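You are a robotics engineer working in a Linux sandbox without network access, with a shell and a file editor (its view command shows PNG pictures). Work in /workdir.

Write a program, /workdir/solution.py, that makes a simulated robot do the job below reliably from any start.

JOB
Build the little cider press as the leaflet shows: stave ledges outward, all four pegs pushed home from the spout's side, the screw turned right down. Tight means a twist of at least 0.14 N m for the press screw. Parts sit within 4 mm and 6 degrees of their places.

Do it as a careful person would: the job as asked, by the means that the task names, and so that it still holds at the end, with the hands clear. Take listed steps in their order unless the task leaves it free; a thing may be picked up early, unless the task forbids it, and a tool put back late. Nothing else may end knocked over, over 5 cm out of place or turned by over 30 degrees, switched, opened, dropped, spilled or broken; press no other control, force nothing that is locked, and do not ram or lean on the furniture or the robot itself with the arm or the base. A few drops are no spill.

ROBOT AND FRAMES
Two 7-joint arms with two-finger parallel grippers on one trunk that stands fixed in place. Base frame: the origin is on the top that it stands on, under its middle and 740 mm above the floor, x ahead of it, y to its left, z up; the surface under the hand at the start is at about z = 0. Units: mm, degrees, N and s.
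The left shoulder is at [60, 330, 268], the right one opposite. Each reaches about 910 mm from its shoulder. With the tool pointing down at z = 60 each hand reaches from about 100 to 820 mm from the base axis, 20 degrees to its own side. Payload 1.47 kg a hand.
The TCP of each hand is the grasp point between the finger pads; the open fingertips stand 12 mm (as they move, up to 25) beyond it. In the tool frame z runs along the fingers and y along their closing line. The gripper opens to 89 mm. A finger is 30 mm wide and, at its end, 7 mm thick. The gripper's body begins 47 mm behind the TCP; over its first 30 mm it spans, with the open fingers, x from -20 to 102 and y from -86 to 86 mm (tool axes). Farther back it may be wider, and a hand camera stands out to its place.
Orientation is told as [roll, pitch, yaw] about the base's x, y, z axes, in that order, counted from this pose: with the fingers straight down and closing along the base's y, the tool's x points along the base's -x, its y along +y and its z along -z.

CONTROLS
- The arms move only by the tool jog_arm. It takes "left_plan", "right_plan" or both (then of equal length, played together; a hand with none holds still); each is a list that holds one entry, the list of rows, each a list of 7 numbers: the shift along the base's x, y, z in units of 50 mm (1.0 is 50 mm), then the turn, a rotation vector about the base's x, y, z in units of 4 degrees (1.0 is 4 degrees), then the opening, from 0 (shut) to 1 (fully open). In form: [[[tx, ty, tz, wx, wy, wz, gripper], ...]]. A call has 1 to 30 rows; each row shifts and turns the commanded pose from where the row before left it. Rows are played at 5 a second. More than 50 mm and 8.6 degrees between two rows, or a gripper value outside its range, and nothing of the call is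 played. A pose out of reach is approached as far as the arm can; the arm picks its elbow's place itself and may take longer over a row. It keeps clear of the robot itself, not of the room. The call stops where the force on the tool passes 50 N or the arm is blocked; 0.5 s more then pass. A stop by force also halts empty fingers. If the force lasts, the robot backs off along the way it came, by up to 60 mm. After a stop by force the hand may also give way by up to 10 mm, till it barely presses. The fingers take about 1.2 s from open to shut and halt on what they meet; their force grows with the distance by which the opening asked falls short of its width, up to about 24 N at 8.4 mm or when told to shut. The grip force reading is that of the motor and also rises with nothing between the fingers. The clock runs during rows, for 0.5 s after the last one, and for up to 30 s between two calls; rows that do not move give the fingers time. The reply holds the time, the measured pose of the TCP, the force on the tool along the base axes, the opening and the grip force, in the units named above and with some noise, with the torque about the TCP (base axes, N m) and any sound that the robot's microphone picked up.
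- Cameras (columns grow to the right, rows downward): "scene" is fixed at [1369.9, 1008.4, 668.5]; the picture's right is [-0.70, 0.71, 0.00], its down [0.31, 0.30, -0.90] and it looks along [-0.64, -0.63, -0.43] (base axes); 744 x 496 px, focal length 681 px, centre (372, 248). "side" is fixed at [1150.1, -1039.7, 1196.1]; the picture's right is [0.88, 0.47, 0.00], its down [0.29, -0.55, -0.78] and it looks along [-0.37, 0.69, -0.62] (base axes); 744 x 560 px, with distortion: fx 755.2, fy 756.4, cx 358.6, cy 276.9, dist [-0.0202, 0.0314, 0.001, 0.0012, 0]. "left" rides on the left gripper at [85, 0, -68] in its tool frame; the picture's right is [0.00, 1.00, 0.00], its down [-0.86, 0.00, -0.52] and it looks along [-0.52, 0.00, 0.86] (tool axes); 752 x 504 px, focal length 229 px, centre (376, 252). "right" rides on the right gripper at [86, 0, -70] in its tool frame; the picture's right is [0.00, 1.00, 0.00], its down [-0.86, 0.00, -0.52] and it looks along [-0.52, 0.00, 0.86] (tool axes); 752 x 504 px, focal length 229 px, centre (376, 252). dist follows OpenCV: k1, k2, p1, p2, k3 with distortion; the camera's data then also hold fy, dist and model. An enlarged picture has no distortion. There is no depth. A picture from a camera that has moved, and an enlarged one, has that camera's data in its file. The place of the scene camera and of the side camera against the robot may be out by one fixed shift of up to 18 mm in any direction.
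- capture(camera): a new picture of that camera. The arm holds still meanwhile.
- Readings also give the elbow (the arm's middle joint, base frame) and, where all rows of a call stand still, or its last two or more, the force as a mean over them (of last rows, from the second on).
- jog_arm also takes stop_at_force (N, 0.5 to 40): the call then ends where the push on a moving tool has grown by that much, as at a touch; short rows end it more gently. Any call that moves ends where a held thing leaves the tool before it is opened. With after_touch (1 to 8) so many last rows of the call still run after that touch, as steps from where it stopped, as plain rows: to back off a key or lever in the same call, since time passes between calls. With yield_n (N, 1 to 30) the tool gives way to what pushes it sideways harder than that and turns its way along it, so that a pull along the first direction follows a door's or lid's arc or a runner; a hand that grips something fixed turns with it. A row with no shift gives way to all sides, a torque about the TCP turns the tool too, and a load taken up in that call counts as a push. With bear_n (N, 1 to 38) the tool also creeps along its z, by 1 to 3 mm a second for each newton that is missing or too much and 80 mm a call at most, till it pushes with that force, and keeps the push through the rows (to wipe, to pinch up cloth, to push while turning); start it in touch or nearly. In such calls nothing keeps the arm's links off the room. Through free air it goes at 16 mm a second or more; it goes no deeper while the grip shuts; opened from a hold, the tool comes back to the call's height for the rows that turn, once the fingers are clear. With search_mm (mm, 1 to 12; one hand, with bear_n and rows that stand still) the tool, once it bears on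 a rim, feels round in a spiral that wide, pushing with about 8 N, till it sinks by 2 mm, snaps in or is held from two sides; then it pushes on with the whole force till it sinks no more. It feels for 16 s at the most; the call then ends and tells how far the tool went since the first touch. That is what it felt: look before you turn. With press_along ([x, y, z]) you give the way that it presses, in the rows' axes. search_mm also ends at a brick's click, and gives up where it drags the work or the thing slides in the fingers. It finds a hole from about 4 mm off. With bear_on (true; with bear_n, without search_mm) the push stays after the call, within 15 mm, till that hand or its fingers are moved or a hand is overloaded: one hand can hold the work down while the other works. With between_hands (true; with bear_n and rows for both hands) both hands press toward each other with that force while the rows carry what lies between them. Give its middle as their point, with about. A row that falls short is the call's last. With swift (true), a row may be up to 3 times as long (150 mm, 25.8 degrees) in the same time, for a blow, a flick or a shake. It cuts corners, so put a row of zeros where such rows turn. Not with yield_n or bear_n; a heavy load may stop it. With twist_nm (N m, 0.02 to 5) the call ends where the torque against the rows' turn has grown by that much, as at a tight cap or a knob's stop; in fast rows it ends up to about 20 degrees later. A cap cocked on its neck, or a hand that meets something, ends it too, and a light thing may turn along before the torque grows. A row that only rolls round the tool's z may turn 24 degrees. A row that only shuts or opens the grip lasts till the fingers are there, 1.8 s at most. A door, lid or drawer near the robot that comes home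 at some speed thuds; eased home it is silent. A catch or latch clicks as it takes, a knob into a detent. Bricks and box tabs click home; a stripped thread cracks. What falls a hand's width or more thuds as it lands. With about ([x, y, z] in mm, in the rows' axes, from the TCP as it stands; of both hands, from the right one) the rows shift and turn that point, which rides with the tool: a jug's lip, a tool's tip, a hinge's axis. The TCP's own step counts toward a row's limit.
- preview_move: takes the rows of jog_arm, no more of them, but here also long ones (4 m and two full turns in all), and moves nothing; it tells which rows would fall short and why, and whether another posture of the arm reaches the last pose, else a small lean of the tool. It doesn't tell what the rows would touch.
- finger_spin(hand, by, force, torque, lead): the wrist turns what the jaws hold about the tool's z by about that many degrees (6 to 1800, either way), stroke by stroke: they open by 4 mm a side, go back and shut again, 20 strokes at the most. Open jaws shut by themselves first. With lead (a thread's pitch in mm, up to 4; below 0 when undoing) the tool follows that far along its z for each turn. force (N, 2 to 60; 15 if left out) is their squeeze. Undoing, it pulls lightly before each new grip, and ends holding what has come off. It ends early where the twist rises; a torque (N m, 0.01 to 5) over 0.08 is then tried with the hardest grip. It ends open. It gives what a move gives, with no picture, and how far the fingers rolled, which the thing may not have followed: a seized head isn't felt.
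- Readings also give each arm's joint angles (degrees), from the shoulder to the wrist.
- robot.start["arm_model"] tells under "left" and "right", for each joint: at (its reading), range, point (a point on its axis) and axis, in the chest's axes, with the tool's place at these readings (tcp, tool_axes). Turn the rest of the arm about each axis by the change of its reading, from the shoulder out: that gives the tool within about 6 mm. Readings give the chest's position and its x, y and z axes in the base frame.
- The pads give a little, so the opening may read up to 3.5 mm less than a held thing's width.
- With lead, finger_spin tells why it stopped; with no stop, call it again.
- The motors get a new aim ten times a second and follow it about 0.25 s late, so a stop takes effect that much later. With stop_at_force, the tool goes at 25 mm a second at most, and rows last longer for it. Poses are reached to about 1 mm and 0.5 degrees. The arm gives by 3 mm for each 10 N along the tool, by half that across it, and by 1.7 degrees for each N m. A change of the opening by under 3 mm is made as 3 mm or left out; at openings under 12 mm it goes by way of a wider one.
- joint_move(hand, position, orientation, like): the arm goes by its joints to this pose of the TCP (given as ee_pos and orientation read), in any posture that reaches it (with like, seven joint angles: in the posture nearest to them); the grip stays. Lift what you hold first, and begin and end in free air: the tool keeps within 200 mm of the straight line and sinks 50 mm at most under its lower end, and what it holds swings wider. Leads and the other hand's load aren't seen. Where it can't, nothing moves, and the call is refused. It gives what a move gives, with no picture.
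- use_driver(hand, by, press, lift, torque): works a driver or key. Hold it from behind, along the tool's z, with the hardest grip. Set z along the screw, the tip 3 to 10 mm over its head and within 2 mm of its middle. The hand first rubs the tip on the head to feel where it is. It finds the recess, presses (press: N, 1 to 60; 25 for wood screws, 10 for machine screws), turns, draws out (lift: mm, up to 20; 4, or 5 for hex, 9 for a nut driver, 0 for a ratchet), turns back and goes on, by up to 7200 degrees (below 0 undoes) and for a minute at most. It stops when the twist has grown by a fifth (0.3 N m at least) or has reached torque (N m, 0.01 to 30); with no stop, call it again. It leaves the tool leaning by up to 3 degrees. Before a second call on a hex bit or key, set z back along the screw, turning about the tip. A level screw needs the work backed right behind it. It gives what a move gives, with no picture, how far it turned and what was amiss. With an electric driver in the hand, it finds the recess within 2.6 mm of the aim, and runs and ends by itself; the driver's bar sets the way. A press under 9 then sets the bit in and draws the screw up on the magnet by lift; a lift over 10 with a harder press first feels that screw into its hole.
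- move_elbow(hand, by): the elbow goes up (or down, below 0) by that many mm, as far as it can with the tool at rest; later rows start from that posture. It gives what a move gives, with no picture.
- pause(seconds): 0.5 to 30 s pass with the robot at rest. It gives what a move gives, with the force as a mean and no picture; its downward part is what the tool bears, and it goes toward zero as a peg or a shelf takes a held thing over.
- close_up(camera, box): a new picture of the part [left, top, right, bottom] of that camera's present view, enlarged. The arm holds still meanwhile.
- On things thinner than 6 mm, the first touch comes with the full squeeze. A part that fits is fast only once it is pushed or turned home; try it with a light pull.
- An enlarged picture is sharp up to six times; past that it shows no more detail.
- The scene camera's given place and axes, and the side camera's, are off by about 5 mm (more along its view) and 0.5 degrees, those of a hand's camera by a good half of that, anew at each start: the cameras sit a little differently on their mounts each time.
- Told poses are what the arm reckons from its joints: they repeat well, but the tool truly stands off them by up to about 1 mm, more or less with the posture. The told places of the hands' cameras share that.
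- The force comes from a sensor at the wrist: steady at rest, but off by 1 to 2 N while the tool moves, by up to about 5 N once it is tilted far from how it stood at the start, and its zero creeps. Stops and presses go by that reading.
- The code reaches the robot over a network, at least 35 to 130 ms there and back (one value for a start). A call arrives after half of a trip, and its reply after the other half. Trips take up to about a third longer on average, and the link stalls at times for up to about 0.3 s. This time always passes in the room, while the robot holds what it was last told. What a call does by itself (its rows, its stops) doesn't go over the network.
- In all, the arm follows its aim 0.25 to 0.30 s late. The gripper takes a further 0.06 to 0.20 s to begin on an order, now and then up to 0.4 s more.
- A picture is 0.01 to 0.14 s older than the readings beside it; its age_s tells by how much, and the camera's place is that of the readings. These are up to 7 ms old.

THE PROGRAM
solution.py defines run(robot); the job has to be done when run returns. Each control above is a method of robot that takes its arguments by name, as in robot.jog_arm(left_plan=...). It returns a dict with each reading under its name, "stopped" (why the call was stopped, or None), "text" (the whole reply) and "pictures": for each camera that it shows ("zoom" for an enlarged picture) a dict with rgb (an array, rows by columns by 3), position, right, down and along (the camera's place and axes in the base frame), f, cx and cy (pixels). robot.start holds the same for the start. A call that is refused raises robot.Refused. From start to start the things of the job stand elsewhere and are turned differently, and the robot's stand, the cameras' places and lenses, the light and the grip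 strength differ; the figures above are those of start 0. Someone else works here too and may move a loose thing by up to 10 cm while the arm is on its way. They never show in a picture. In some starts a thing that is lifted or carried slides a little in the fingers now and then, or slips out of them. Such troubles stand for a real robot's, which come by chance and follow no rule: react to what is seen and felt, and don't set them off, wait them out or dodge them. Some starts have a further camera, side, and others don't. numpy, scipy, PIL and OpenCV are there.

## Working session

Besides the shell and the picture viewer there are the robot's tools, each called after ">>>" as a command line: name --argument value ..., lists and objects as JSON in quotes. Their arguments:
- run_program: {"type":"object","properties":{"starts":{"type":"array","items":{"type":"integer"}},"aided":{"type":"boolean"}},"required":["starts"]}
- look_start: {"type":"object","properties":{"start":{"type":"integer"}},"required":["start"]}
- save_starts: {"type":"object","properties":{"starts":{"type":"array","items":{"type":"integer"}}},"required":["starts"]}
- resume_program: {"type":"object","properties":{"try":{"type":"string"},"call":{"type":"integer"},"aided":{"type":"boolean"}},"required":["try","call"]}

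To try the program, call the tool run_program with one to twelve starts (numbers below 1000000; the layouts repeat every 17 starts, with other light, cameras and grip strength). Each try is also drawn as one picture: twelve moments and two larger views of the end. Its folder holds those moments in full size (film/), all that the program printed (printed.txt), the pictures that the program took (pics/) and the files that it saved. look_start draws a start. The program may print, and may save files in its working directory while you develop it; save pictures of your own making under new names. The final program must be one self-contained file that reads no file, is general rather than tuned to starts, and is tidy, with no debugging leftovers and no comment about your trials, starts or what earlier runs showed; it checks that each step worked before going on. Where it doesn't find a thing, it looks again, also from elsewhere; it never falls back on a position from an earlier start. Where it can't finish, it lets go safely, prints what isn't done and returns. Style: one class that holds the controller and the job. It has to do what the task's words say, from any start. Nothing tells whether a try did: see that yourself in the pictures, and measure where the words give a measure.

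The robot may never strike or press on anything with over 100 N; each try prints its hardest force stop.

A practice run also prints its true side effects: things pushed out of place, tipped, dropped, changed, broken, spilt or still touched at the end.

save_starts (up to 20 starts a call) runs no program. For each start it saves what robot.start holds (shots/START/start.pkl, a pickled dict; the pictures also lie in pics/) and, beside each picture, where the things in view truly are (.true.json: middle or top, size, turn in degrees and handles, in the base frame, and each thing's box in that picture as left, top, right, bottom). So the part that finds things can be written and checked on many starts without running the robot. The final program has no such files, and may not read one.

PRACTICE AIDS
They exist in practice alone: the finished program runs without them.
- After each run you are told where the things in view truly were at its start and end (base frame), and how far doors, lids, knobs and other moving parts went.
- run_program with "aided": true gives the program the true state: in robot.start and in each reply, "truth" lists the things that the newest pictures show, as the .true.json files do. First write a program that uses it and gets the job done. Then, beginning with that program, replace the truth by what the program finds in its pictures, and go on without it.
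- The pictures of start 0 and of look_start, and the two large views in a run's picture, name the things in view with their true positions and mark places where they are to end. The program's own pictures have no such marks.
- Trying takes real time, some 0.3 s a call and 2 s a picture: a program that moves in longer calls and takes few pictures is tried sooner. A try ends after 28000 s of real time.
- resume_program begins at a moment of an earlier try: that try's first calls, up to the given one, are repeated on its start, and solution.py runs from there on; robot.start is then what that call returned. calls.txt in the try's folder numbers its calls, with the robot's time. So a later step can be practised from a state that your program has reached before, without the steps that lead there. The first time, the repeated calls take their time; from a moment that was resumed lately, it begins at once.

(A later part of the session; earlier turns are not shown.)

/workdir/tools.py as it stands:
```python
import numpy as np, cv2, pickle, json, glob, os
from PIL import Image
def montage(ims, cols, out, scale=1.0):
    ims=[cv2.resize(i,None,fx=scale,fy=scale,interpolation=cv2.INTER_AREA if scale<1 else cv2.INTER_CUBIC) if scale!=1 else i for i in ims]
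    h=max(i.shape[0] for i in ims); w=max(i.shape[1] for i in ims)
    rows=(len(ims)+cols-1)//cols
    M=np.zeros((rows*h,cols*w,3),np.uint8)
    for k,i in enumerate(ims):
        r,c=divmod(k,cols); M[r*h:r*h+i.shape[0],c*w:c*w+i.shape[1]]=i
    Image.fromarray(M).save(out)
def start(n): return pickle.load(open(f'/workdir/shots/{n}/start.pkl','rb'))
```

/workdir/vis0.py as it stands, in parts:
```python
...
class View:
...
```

>>> run_program --starts '[43,44,45,46,47,48,49,50]'

```text
start 43: the program ran to its end; ended at 102 s after 108 calls; force stops 0; side effects: none; picture: runs/011_start43/film.png
truly, at the start (base frame, mm): press bed middle [498.0, 198.0, 36.0], turned 90.0 degrees; basket stave middle [618.0, -243.0, 58.0], turned 5.0 degrees; basket stave middle [614.0, -193.0, 58.0], turned 5.0 degrees; basket stave middle [609.0, -143.0, 58.0], turned 5.0 degrees; basket stave middle [605.0, -93.0, 58.0], turned 5.0 degrees; basket stave middle [601.0, -44.0, 58.0], turned 5.0 degrees; basket stave middle [546.0, -249.0, 58.0], turned 5.0 degrees; basket stave middle [542.0, -199.0, 58.0], turned 5.0 degrees; basket stave middle [538.0, -150.0, 58.0], turned 5.0 degrees; basket stave middle [533.0, -100.0, 58.0], turned 5.0 degrees; basket stave middle [529.0, -50.0, 58.0], turned 5.0 degrees; iron hoop middle [435.0, -214.0, 18.0], turned 95.0 degrees; pressing plate middle [498.0, 463.0, 62.0], turned 90.0 degrees; oak upright middle [342.0, 384.0, 21.0], turned -153.0 degrees; oak upright middle [303.0, 525.0, 101.0], turned 101.0 degrees; dark peg middle [629.0, 380.0, 15.0], turned -143.0 degrees
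truly, at the end (base frame, mm): press bed middle [498.0, 198.0, 36.0], turned 90.0 degrees; basket stave middle [618.0, -243.0, 58.0], turned 5.0 degrees; basket stave middle [614.0, -193.0, 58.0], turned 5.0 degrees; basket stave middle [609.0, -143.0, 58.0], turned 5.0 degrees; basket stave middle [605.0, -93.0, 58.0], turned 5.0 degrees; basket stave middle [601.0, -44.0, 58.0], turned 5.0 degrees; basket stave middle [546.0, -249.0, 58.0], turned 5.0 degrees; basket stave middle [542.0, -199.0, 58.0], turned 5.0 degrees; basket stave middle [538.0, -150.0, 58.0], turned 5.0 degrees; basket stave middle [533.0, -100.0, 58.0], turned 5.0 degrees; basket stave middle [529.0, -50.0, 58.0], turned 5.0 degrees; iron hoop middle [435.0, -214.0, 18.0], turned 95.0 degrees; pressing plate middle [498.0, 463.0, 62.0], turned 90.0 degrees; oak upright middle [342.0, 384.0, 21.0], turned -153.0 degrees; oak upright middle [303.0, 525.0, 101.0], turned 101.0 degrees; dark peg middle [629.0, 380.0, 15.0], turned -143.0 degrees

start 44: the program ran to its end; ended at 104 s after 108 calls; force stops 0; side effects: none; picture: runs/011_start44/film.png
truly, at the start (base frame, mm): press bed middle [487.0, 182.0, 36.0], turned 90.0 degrees; basket stave middle [602.0, -242.0, 58.0], turned -6.0 degrees; basket stave middle [607.0, -193.0, 58.0], turned -6.0 degrees; basket stave middle [612.0, -143.0, 58.0], turned -6.0 degrees; basket stave middle [617.0, -93.0, 58.0], turned -6.0 degrees; basket stave middle [623.0, -43.0, 58.0], turned -6.0 degrees; basket stave middle [530.0, -235.0, 58.0], turned -6.0 degrees; basket stave middle [536.0, -185.0, 58.0], turned -6.0 degrees; basket stave middle [541.0, -135.0, 58.0], turned -6.0 degrees; basket stave middle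 [546.0, -86.0, 58.0], turned -6.0 degrees; basket stave middle [551.0, -36.0, 58.0], turned -6.0 degrees; iron hoop middle [428.0, -179.0, 18.0], turned 84.0 degrees; pressing plate middle [485.0, 455.0, 62.0], turned 90.0 degrees; oak upright middle [320.0, 440.0, 101.0], turned -152.0 degrees; oak upright middle [314.0, 570.0, 101.0], turned 144.0 degrees; dark peg middle [661.0, 378.0, 13.0], turned -119.0 degrees
truly, at the end (base frame, mm): press bed middle [487.0, 182.0, 36.0], turned 90.0 degrees; basket stave middle [602.0, -242.0, 58.0], turned -6.0 degrees; basket stave middle [607.0, -193.0, 58.0], turned -6.0 degrees; basket stave middle [612.0, -143.0, 58.0], turned -6.0 degrees; basket stave middle [617.0, -93.0, 58.0], turned -6.0 degrees; basket stave middle [623.0, -43.0, 58.0], turned -6.0 degrees; basket stave middle [530.0, -235.0, 58.0], turned -6.0 degrees; basket stave middle [536.0, -185.0, 58.0], turned -6.0 degrees; basket stave middle [541.0, -135.0, 58.0], turned -6.0 degrees; basket stave middle [546.0, -86.0, 58.0], turned -6.0 degrees; basket stave middle [551.0, -36.0, 58.0], turned -6.0 degrees; iron hoop middle [428.0, -179.0, 18.0], turned 84.0 degrees; pressing plate middle [485.0, 455.0, 62.0], turned 90.0 degrees; oak upright middle [320.0, 440.0, 101.0], turned -152.0 degrees; oak upright middle [314.0, 570.0, 101.0], turned 144.0 degrees; dark peg middle [661.0, 378.0, 13.0], turned -119.0 degrees

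start 45: the program ran to its end; ended at 110 s after 108 calls; force stops 0; side effects: none; picture: runs/011_start45/film.png
truly, at the start (base frame, mm): press bed middle [502.0, 182.0, 36.0], turned 92.0 degrees; basket stave middle [597.0, -231.0, 58.0], turned -2.0 degrees; basket stave middle [598.0, -181.0, 58.0], turned -2.0 degrees; basket stave middle [600.0, -131.0, 58.0], turned -2.0 degrees; basket stave middle [601.0, -81.0, 58.0], turned -2.0 degrees; basket stave middle [603.0, -31.0, 58.0], turned -2.0 degrees; basket stave middle [525.0, -229.0, 58.0], turned -2.0 degrees; basket stave middle [526.0, -179.0, 58.0], turned -2.0 degrees; basket stave middle [528.0, -129.0, 58.0], turned -2.0 degrees; basket stave middle [529.0, -79.0, 58.0], turned -2.0 degrees; basket stave middle [531.0, -29.0, 58.0], turned -2.0 degrees; iron hoop middle [418.0, -181.0, 18.0], turned 88.0 degrees; pressing plate middle [453.0, 406.0, 62.0], turned -72.0 degrees; oak upright middle [304.0, 418.0, 101.0], turned -31.0 degrees; oak upright middle [237.0, 591.0, 18.0], turned -151.0 degrees; dark peg middle [583.0, 395.0, 22.0], turned 90.0 degrees
truly, at the end (base frame, mm): press bed middle [502.0, 182.0, 36.0], turned 92.0 degrees; basket stave middle [597.0, -231.0, 58.0], turned -2.0 degrees; basket stave middle [598.0, -181.0, 58.0], turned -2.0 degrees; basket stave middle [600.0, -131.0, 58.0], turned -2.0 degrees; basket stave middle [601.0, -81.0, 58.0], turned -2.0 degrees; basket stave middle [603.0, -31.0, 58.0], turned -2.0 degrees; basket stave middle [525.0, -229.0, 58.0], turned -2.0 degrees; basket stave middle [526.0, -179.0, 58.0], turned -2.0 degrees; basket stave middle [528.0, -129.0, 58.0], turned -2.0 degrees; basket stave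 middle [529.0, -79.0, 58.0], turned -2.0 degrees; basket stave middle [531.0, -29.0, 58.0], turned -2.0 degrees; iron hoop middle [418.0, -181.0, 18.0], turned 88.0 degrees; pressing plate middle [453.0, 406.0, 62.0], turned -72.0 degrees; oak upright middle [304.0, 418.0, 101.0], turned -31.0 degrees; oak upright middle [237.0, 591.0, 18.0], turned -151.0 degrees; dark peg middle [583.0, 395.0, 22.0], turned 90.0 degrees

start 46: the program ran to its end; ended at 113 s after 108 calls; force stops 0; side effects: none; picture: runs/011_start46/film.png
truly, at the start (base frame, mm): press bed middle [470.0, 194.0, 36.0], turned 90.0 degrees; basket stave middle [602.0, -247.0, 58.0], turned -3.0 degrees; basket stave middle [605.0, -197.0, 58.0], turned -3.0 degrees; basket stave middle [608.0, -147.0, 58.0], turned -3.0 degrees; basket stave middle [611.0, -97.0, 58.0], turned -3.0 degrees; basket stave middle [614.0, -48.0, 58.0], turned -3.0 degrees; basket stave middle [530.0, -243.0, 58.0], turned -3.0 degrees; basket stave middle [533.0, -193.0, 58.0], turned -3.0 degrees; basket stave middle [536.0, -143.0, 58.0], turned -3.0 degrees; basket stave middle [539.0, -93.0, 58.0], turned -3.0 degrees; basket stave middle [542.0, -43.0, 58.0], turned -3.0 degrees; iron hoop middle [425.0, -192.0, 18.0], turned 87.0 degrees; pressing plate middle [491.0, 485.0, 62.0], turned 88.0 degrees; oak upright middle [489.0, 539.0, 37.0], turned 120.0 degrees; oak upright middle [330.0, 462.0, 101.0], turned 39.0 degrees; dark peg middle [678.0, 447.0, 11.0], turned -88.0 degrees
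truly, at the end (base frame, mm): press bed middle [470.0, 194.0, 36.0], turned 90.0 degrees; basket stave middle [602.0, -247.0, 58.0], turned -3.0 degrees; basket stave middle [605.0, -197.0, 58.0], turned -3.0 degrees; basket stave middle [608.0, -147.0, 58.0], turned -3.0 degrees; basket stave middle [611.0, -97.0, 58.0], turned -3.0 degrees; basket stave middle [614.0, -48.0, 58.0], turned -3.0 degrees; basket stave middle [530.0, -243.0, 58.0], turned -3.0 degrees; basket stave middle [533.0, -193.0, 58.0], turned -3.0 degrees; basket stave middle [536.0, -143.0, 58.0], turned -3.0 degrees; basket stave middle [539.0, -93.0, 58.0], turned -3.0 degrees; basket stave middle [542.0, -43.0, 58.0], turned -3.0 degrees; iron hoop middle [425.0, -192.0, 18.0], turned 87.0 degrees; pressing plate middle [491.0, 485.0, 62.0], turned 88.0 degrees; oak upright middle [489.0, 539.0, 37.0], turned 120.0 degrees; oak upright middle [330.0, 462.0, 101.0], turned 39.0 degrees; dark peg middle [678.0, 447.0, 11.0], turned -88.0 degrees

start 47: the program ran to its end; ended at 101 s after 108 calls; force stops 0; side effects: none; picture: runs/011_start47/film.png
truly, at the start (base frame, mm): press bed middle [487.0, 182.0, 36.0], turned 94.0 degrees; basket stave middle [601.0, -223.0, 58.0], turned 1.0 degrees; basket stave middle [601.0, -173.0, 58.0], turned 1.0 degrees; basket stave middle [600.0, -123.0, 58.0], turned 1.0 degrees; basket stave middle [599.0, -73.0, 58.0], turned 1.0 degrees; basket stave middle [598.0, -23.0, 58.0], turned 1.0 degrees; basket stave middle [529.0, -224.0, 58.0], turned 1.0 degrees; basket stave middle [529.0, -174.0, 58.0], turned 1.0 degrees; basket stave middle [528.0, -124.0, 58.0], turned 1.0 degrees; basket stave middle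 [527.0, -74.0, 58.0], turned 1.0 degrees; basket stave middle [526.0, -24.0, 58.0], turned 1.0 degrees; iron hoop middle [421.0, -181.0, 18.0], turned 91.0 degrees; pressing plate middle [485.0, 455.0, 62.0], turned 90.0 degrees; oak upright middle [416.0, 313.0, 59.0], turned -176.0 degrees; oak upright middle [325.0, 349.0, 101.0], turned 128.0 degrees; dark peg middle [583.0, 395.0, 22.0], turned 90.0 degrees
truly, at the end (base frame, mm): press bed middle [487.0, 182.0, 36.0], turned 94.0 degrees; basket stave middle [601.0, -223.0, 58.0], turned 1.0 degrees; basket stave middle [601.0, -173.0, 58.0], turned 1.0 degrees; basket stave middle [600.0, -123.0, 58.0], turned 1.0 degrees; basket stave middle [599.0, -73.0, 58.0], turned 1.0 degrees; basket stave middle [598.0, -23.0, 58.0], turned 1.0 degrees; basket stave middle [529.0, -224.0, 58.0], turned 1.0 degrees; basket stave middle [529.0, -174.0, 58.0], turned 1.0 degrees; basket stave middle [528.0, -124.0, 58.0], turned 1.0 degrees; basket stave middle [527.0, -74.0, 58.0], turned 1.0 degrees; basket stave middle [526.0, -24.0, 58.0], turned 1.0 degrees; iron hoop middle [421.0, -181.0, 18.0], turned 91.0 degrees; pressing plate middle [485.0, 455.0, 62.0], turned 90.0 degrees; oak upright middle [416.0, 313.0, 59.0], turned -176.0 degrees; oak upright middle [325.0, 349.0, 101.0], turned 128.0 degrees; dark peg middle [583.0, 395.0, 22.0], turned 90.0 degrees

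start 48: the program ran to its end; ended at 101 s after 108 calls; force stops 0; side effects: none; picture: runs/011_start48/film.png
truly, at the start (base frame, mm): press bed middle [494.0, 176.0, 36.0], turned 88.0 degrees; basket stave middle [609.0, -237.0, 58.0], turned -1.0 degrees; basket stave middle [610.0, -187.0, 58.0], turned -1.0 degrees; basket stave middle [611.0, -137.0, 58.0], turned -1.0 degrees; basket stave middle [612.0, -87.0, 58.0], turned -1.0 degrees; basket stave middle [613.0, -37.0, 58.0], turned -1.0 degrees; basket stave middle [537.0, -235.0, 58.0], turned -1.0 degrees; basket stave middle [538.0, -185.0, 58.0], turned -1.0 degrees; basket stave middle [539.0, -135.0, 58.0], turned -1.0 degrees; basket stave middle [540.0, -85.0, 58.0], turned -1.0 degrees; basket stave middle [541.0, -35.0, 58.0], turned -1.0 degrees; iron hoop middle [430.0, -188.0, 18.0], turned 89.0 degrees; pressing plate middle [474.0, 481.0, 62.0], turned -154.0 degrees; oak upright middle [285.0, 372.0, 101.0], turned -15.0 degrees; oak upright middle [472.0, 404.0, 28.0], turned 94.0 degrees; dark peg middle [584.0, 395.0, 22.0], turned 90.0 degrees
truly, at the end (base frame, mm): press bed middle [494.0, 176.0, 36.0], turned 88.0 degrees; basket stave middle [609.0, -237.0, 58.0], turned -1.0 degrees; basket stave middle [610.0, -187.0, 58.0], turned -1.0 degrees; basket stave middle [611.0, -137.0, 58.0], turned -1.0 degrees; basket stave middle [612.0, -87.0, 58.0], turned -1.0 degrees; basket stave middle [613.0, -37.0, 58.0], turned -1.0 degrees; basket stave middle [537.0, -235.0, 58.0], turned -1.0 degrees; basket stave middle [538.0, -185.0, 58.0], turned -1.0 degrees; basket stave middle [539.0, -135.0, 58.0], turned -1.0 degrees; basket stave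 middle [540.0, -85.0, 58.0], turned -1.0 degrees; basket stave middle [541.0, -35.0, 58.0], turned -1.0 degrees; iron hoop middle [430.0, -188.0, 18.0], turned 89.0 degrees; pressing plate middle [474.0, 481.0, 62.0], turned -154.0 degrees; oak upright middle [285.0, 372.0, 101.0], turned -15.0 degrees; oak upright middle [472.0, 404.0, 28.0], turned 94.0 degrees; dark peg middle [584.0, 395.0, 22.0], turned 90.0 degrees

start 49: the program ran to its end; ended at 111 s after 108 calls; force stops 0; side effects: none; picture: runs/011_start49/film.png
truly, at the start (base frame, mm): press bed middle [485.0, 190.0, 36.0], turned 90.0 degrees; basket stave middle [601.0, -213.0, 58.0], turned 2.0 degrees; basket stave middle [599.0, -163.0, 58.0], turned 2.0 degrees; basket stave middle [598.0, -113.0, 58.0], turned 2.0 degrees; basket stave middle [597.0, -63.0, 58.0], turned 2.0 degrees; basket stave middle [595.0, -13.0, 58.0], turned 2.0 degrees; basket stave middle [529.0, -215.0, 58.0], turned 2.0 degrees; basket stave middle [527.0, -165.0, 58.0], turned 2.0 degrees; basket stave middle [526.0, -115.0, 58.0], turned 2.0 degrees; basket stave middle [525.0, -65.0, 58.0], turned 2.0 degrees; basket stave middle [523.0, -15.0, 58.0], turned 2.0 degrees; iron hoop middle [420.0, -172.0, 18.0], turned 92.0 degrees; pressing plate middle [474.0, 439.0, 62.0], turned -162.0 degrees; oak upright middle [260.0, 600.0, 16.0], turned 58.0 degrees; oak upright middle [327.0, 367.0, 21.0], turned -124.0 degrees; dark peg middle [634.0, 397.0, 17.0], turned -81.0 degrees
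truly, at the end (base frame, mm): press bed middle [485.0, 190.0, 36.0], turned 90.0 degrees; basket stave middle [601.0, -213.0, 58.0], turned 2.0 degrees; basket stave middle [599.0, -163.0, 58.0], turned 2.0 degrees; basket stave middle [598.0, -113.0, 58.0], turned 2.0 degrees; basket stave middle [597.0, -63.0, 58.0], turned 2.0 degrees; basket stave middle [595.0, -13.0, 58.0], turned 2.0 degrees; basket stave middle [529.0, -215.0, 58.0], turned 2.0 degrees; basket stave middle [527.0, -165.0, 58.0], turned 2.0 degrees; basket stave middle [526.0, -115.0, 58.0], turned 2.0 degrees; basket stave middle [525.0, -65.0, 58.0], turned 2.0 degrees; basket stave middle [523.0, -15.0, 58.0], turned 2.0 degrees; iron hoop middle [420.0, -172.0, 18.0], turned 92.0 degrees; pressing plate middle [474.0, 439.0, 62.0], turned -162.0 degrees; oak upright middle [260.0, 600.0, 16.0], turned 58.0 degrees; oak upright middle [327.0, 367.0, 21.0], turned -124.0 degrees; dark peg middle [634.0, 397.0, 17.0], turned -81.0 degrees

start 50: the program ran to its end; ended at 103 s after 108 calls; force stops 0; side effects: none; picture: runs/011_start50/film.png
truly, at the start (base frame, mm): press bed middle [493.0, 216.0, 36.0], turned 2.0 degrees; basket stave middle [615.0, -231.0, 58.0], turned 1.0 degrees; basket stave middle [614.0, -181.0, 58.0], turned 1.0 degrees; basket stave middle [614.0, -131.0, 58.0], turned 1.0 degrees; basket stave middle [613.0, -81.0, 58.0], turned 1.0 degrees; basket stave middle [613.0, -31.0, 58.0], turned 1.0 degrees; basket stave middle [543.0, -232.0, 58.0], turned 1.0 degrees; basket stave middle [542.0, -182.0, 58.0], turned 1.0 degrees; basket stave middle [542.0, -132.0, 58.0], turned 1.0 degrees; basket stave middle [541.0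, -82.0, 58.0], turned 1.0 degrees; basket stave middle [541.0, -32.0, 58.0], turned 1.0 degrees; iron hoop middle [435.0, -188.0, 18.0], turned 91.0 degrees; pressing plate middle [447.0, 461.0, 62.0], turned 108.0 degrees; oak upright middle [429.0, 350.0, 101.0], turned 82.0 degrees; oak upright middle [321.0, 382.0, 101.0], turned -62.0 degrees; dark peg middle [648.0, 355.0, 6.0], turned -105.0 degrees
truly, at the end (base frame, mm): press bed middle [493.0, 216.0, 36.0], turned 2.0 degrees; basket stave middle [615.0, -231.0, 58.0], turned 1.0 degrees; basket stave middle [614.0, -181.0, 58.0], turned 1.0 degrees; basket stave middle [614.0, -131.0, 58.0], turned 1.0 degrees; basket stave middle [613.0, -81.0, 58.0], turned 1.0 degrees; basket stave middle [613.0, -31.0, 58.0], turned 1.0 degrees; basket stave middle [543.0, -232.0, 58.0], turned 1.0 degrees; basket stave middle [542.0, -182.0, 58.0], turned 1.0 degrees; basket stave middle [542.0, -132.0, 58.0], turned 1.0 degrees; basket stave middle [541.0, -82.0, 58.0], turned 1.0 degrees; basket stave middle [541.0, -32.0, 58.0], turned 1.0 degrees; iron hoop middle [435.0, -188.0, 18.0], turned 91.0 degrees; pressing plate middle [447.0, 461.0, 62.0], turned 108.0 degrees; oak upright middle [429.0, 350.0, 101.0], turned 82.0 degrees; oak upright middle [321.0, 382.0, 101.0], turned -62.0 degrees; dark peg middle [648.0, 355.0, 6.0], turned -105.0 degrees
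```

```bash
cd /workdir
mkdir -p src; cat runs/01[01]*/printed.txt | head -30
cat >> tools.py <<'E'
def survey(n):
    L=pickle.load(open(glob.glob(f'/workdir/runs/01[01]_start{34+n}/log.pkl')[0],'rb'))
    for l in L: l['rgb']=cv2.imdecode(l['rgb'],1)
    return L
def truth(n):
    T={}
    for f in glob.glob(f'/workdir/shots/{n%17}/pics/*.true.json'):
        for t in json.load(open(f))['things']: T[(t['name'],tuple(t['centre']))]=t
    return list(T.values())
E
cat > tmp/st.py <<'E'
from tools import *; from vis0 import *
import time
def prep(v):
    c=np.log(cv2.GaussianBlur(v.rgb.astype(np.float32),(0,0),0.9)+15); g=c@np.float32([.35,.45,.2])
    return np.dstack([cv2.Sobel(g,-1,1,0)*4,cv2.Sobel(g,-1,0,1)*4,(c[...,0]-c[...,1])*3,g*2])
def K(v): return np.array([[v.f,0,v.cx],[0,v.f,v.cy],[0,0,1]])
def sgm(C,p1,P2):
    out=np.zeros_like(C)
    for ax in(0,1):
        c=np.ascontiguousarray(np.moveaxis(C,ax,0)); o=np.moveaxis(out,ax,0); p2=np.moveaxis(P2,ax,0)[...,None]
        for order in(range(len(c)),range(len(c)-1,-1,-1)):
            L=np.zeros_like(c[0])
            for i in order:
                M=np.minimum(L,p2[i]); np.minimum(M[:,1:],L[:,:-1]+p1,out=M[:,1:]); np.minimum(M[:,:-1],L[:,1:]+p1,out=M[:,:-1])
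                L=M+c[i]; o[i]+=L; L-=L.min(1,keepdims=True)
    return out
def stereo(views,top=290,n=90,p1=.25,p2=4,lo=.8):
    ref=views[0]; H,W=ref.rgb.shape[:2]; G=[prep(v) for v in views]
    inv=np.linspace(1/(ref.c[2]+14),1/(ref.c[2]-top),n); inv=np.r_[1/(ref.c[2]+740),inv]
    back=ref.A@np.linalg.inv(K(ref)); C=np.zeros((H//2,W//2,len(inv)),np.float32)
    half=lambda a:cv2.resize(a,(W//2,H//2),interpolation=cv2.INTER_AREA)
    for k,w in enumerate(inv):
        cs=[]
        for v,g in zip(views[1:],G[1:]):
            Hm=K(v)@v.A.T@(np.eye(3)-np.outer(ref.c-v.c,[0,0,w]))@back
            a=cv2.warpPerspective(g,Hm,(W,H),flags=cv2.INTER_LINEAR|cv2.WARP_INVERSE_MAP)
            d=cv2.transform(half(cv2.absdiff(a,G[0])),np.ones((1,4),np.float32)); cs.append(d/(d+.8))
        a,b=np.minimum(cs[0],cs[2]),np.minimum(cs[1],cs[3])
        C[...,k]=.35*(a+b)+.075*sum(cs)
    e=half(np.linalg.norm(G[0][...,:2],axis=2))
    S=sgm(C,p1,(lo+p2*np.exp(-e/1.)).astype(np.float32)); j=S.argmin(2); off=(j<2)|(j==n); j=j.clip(2,n-1)
    t=lambda A,d:np.take_along_axis(A,(j+d)[...,None],2)[...,0]
    a,b,c=t(S,-1),t(S,0),t(S,1); d=j-1+np.clip(.5*(a-c)/np.maximum(a-2*b+c,1e-6),-.5,.5)
    drop=1/(inv[1]+d*(inv[2]-inv[1])); uv=np.stack(np.meshgrid(np.arange(W//2)*2+.5,np.arange(H//2)*2+.5),-1)
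    r=np.concatenate([uv,np.ones_like(uv[...,:1])],-1)@back.T
    return ref.c+r*(drop/-r[...,2])[...,None],np.where(off,9,cv2.blur(t(C,0),(5,5))/cv2.blur(C.mean(2),(5,5)))
def col(z): return cv2.applyColorMap(np.clip((z+15)*255/140,0,255).astype(np.uint8),cv2.COLORMAP_TURBO)[...,::-1]
if __name__=='__main__':
    ims=[]
    for n in(4,12,15):
        L=survey(n)
        for tag in('near','far','bed','mat'):
            V=[View(l) for l in L if l['tag']==tag]
            t=time.time(); P,c=stereo(V,top=240,n=110)
            im=col(P[...,2]).copy(); im[c>2]//=3; ims.append(im)
    print(time.time()-t)
    montage(ims,4,'tmp/m1.png',1.3)
E
rm -f tmp/m1.png; ./p tmp/st.py
```

```text
1.9116342067718506
```

View /workdir/tmp/m1.png

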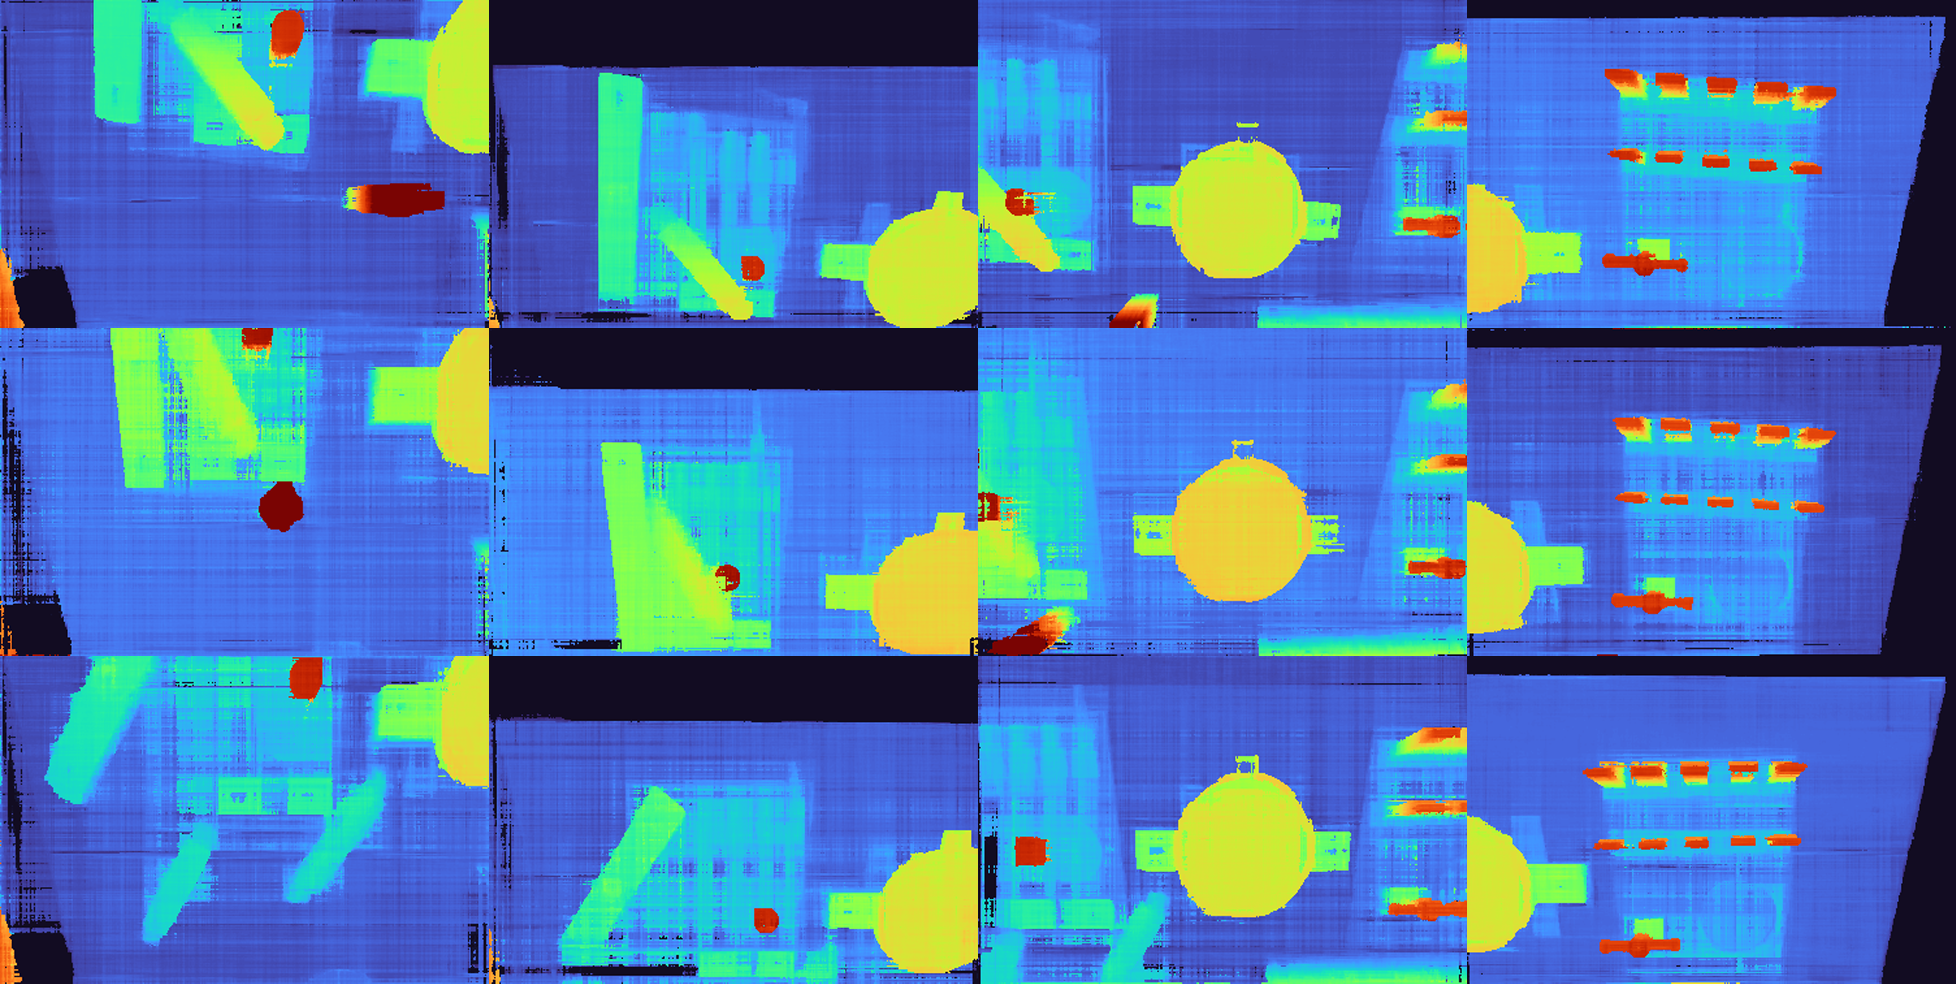

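```bash
cd /workdir; ./p -c "
import pickle,numpy as np
a,b,m=pickle.load(open('tmp/bedfit2.pkl','rb')); print({k:round(float(v),2) for k,v in a.items()},m)
from tools import *
L=survey(4); print([(l['tag'],l['cam'][0]) for l in L])
F=[l['rgb'] for l in L if l['tag']=='fingers'][:3]+[l['rgb'] for l in L if l['tag']=='cal'][2:5]
F[:3]=[(255*(f/255.)**.55).astype(np.uint8) for f in F[:3]]
montage(F,3,'tmp/m1.png',.85)"
```

```text
{'R': 88.16, 'Ri': 85.05, 'zt': 72.0, 'Rd': 69.94, 'zd': 67.93, 'r0': 46.04, 'r1': 58.05, 'sw': 14.02, 'bl': 145.0, 'bw': 24.0, 'zb': 50.01, 'z0': 14.12, 'mx': 118.24, 'ml': 14.44, 'mw': 8.42, 'zh': 35.19, 'rh': 4.61, 'sp': 107.0, 'sx': 11.82, 'zs': 65.95, 'fx0': 48.52, 'fx1': 83.8, 'fy': 84.19, 'fy1': 85.06, 'zf': 13.47} [-0.3019448   1.24989458  3.02858325  0.1065975   0.26706561  0.00478799]
[('bed', 'l'), ('bed', 'l'), ('bed', 'l'), ('bed', 'l'), ('bed', 'l'), ('cal', 'l'), ('cal', 'l'), ('cal', 'l'), ('cal', 'l'), ('cal', 'l'), ('fingers', 'l'), ('fingers', 'l'), ('fingers', 'l'), ('far', 'l'), ('far', 'l'), ('far', 'l'), ('far', 'l'), ('far', 'l'), ('near', 'l'), ('near', 'l'), ('near', 'l'), ('near', 'l'), ('near', 'l'), ('mat', 'r'), ('mat', 'r'), ('mat', 'r'), ('mat', 'r'), ('mat', 'r'), ('cal', 'r'), ('cal', 'r'), ('cal', 'r'), ('cal', 'r'), ('cal', 'r'), ('fingers', 'r'), ('fingers', 'r'), ('fingers', 'r')]
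```

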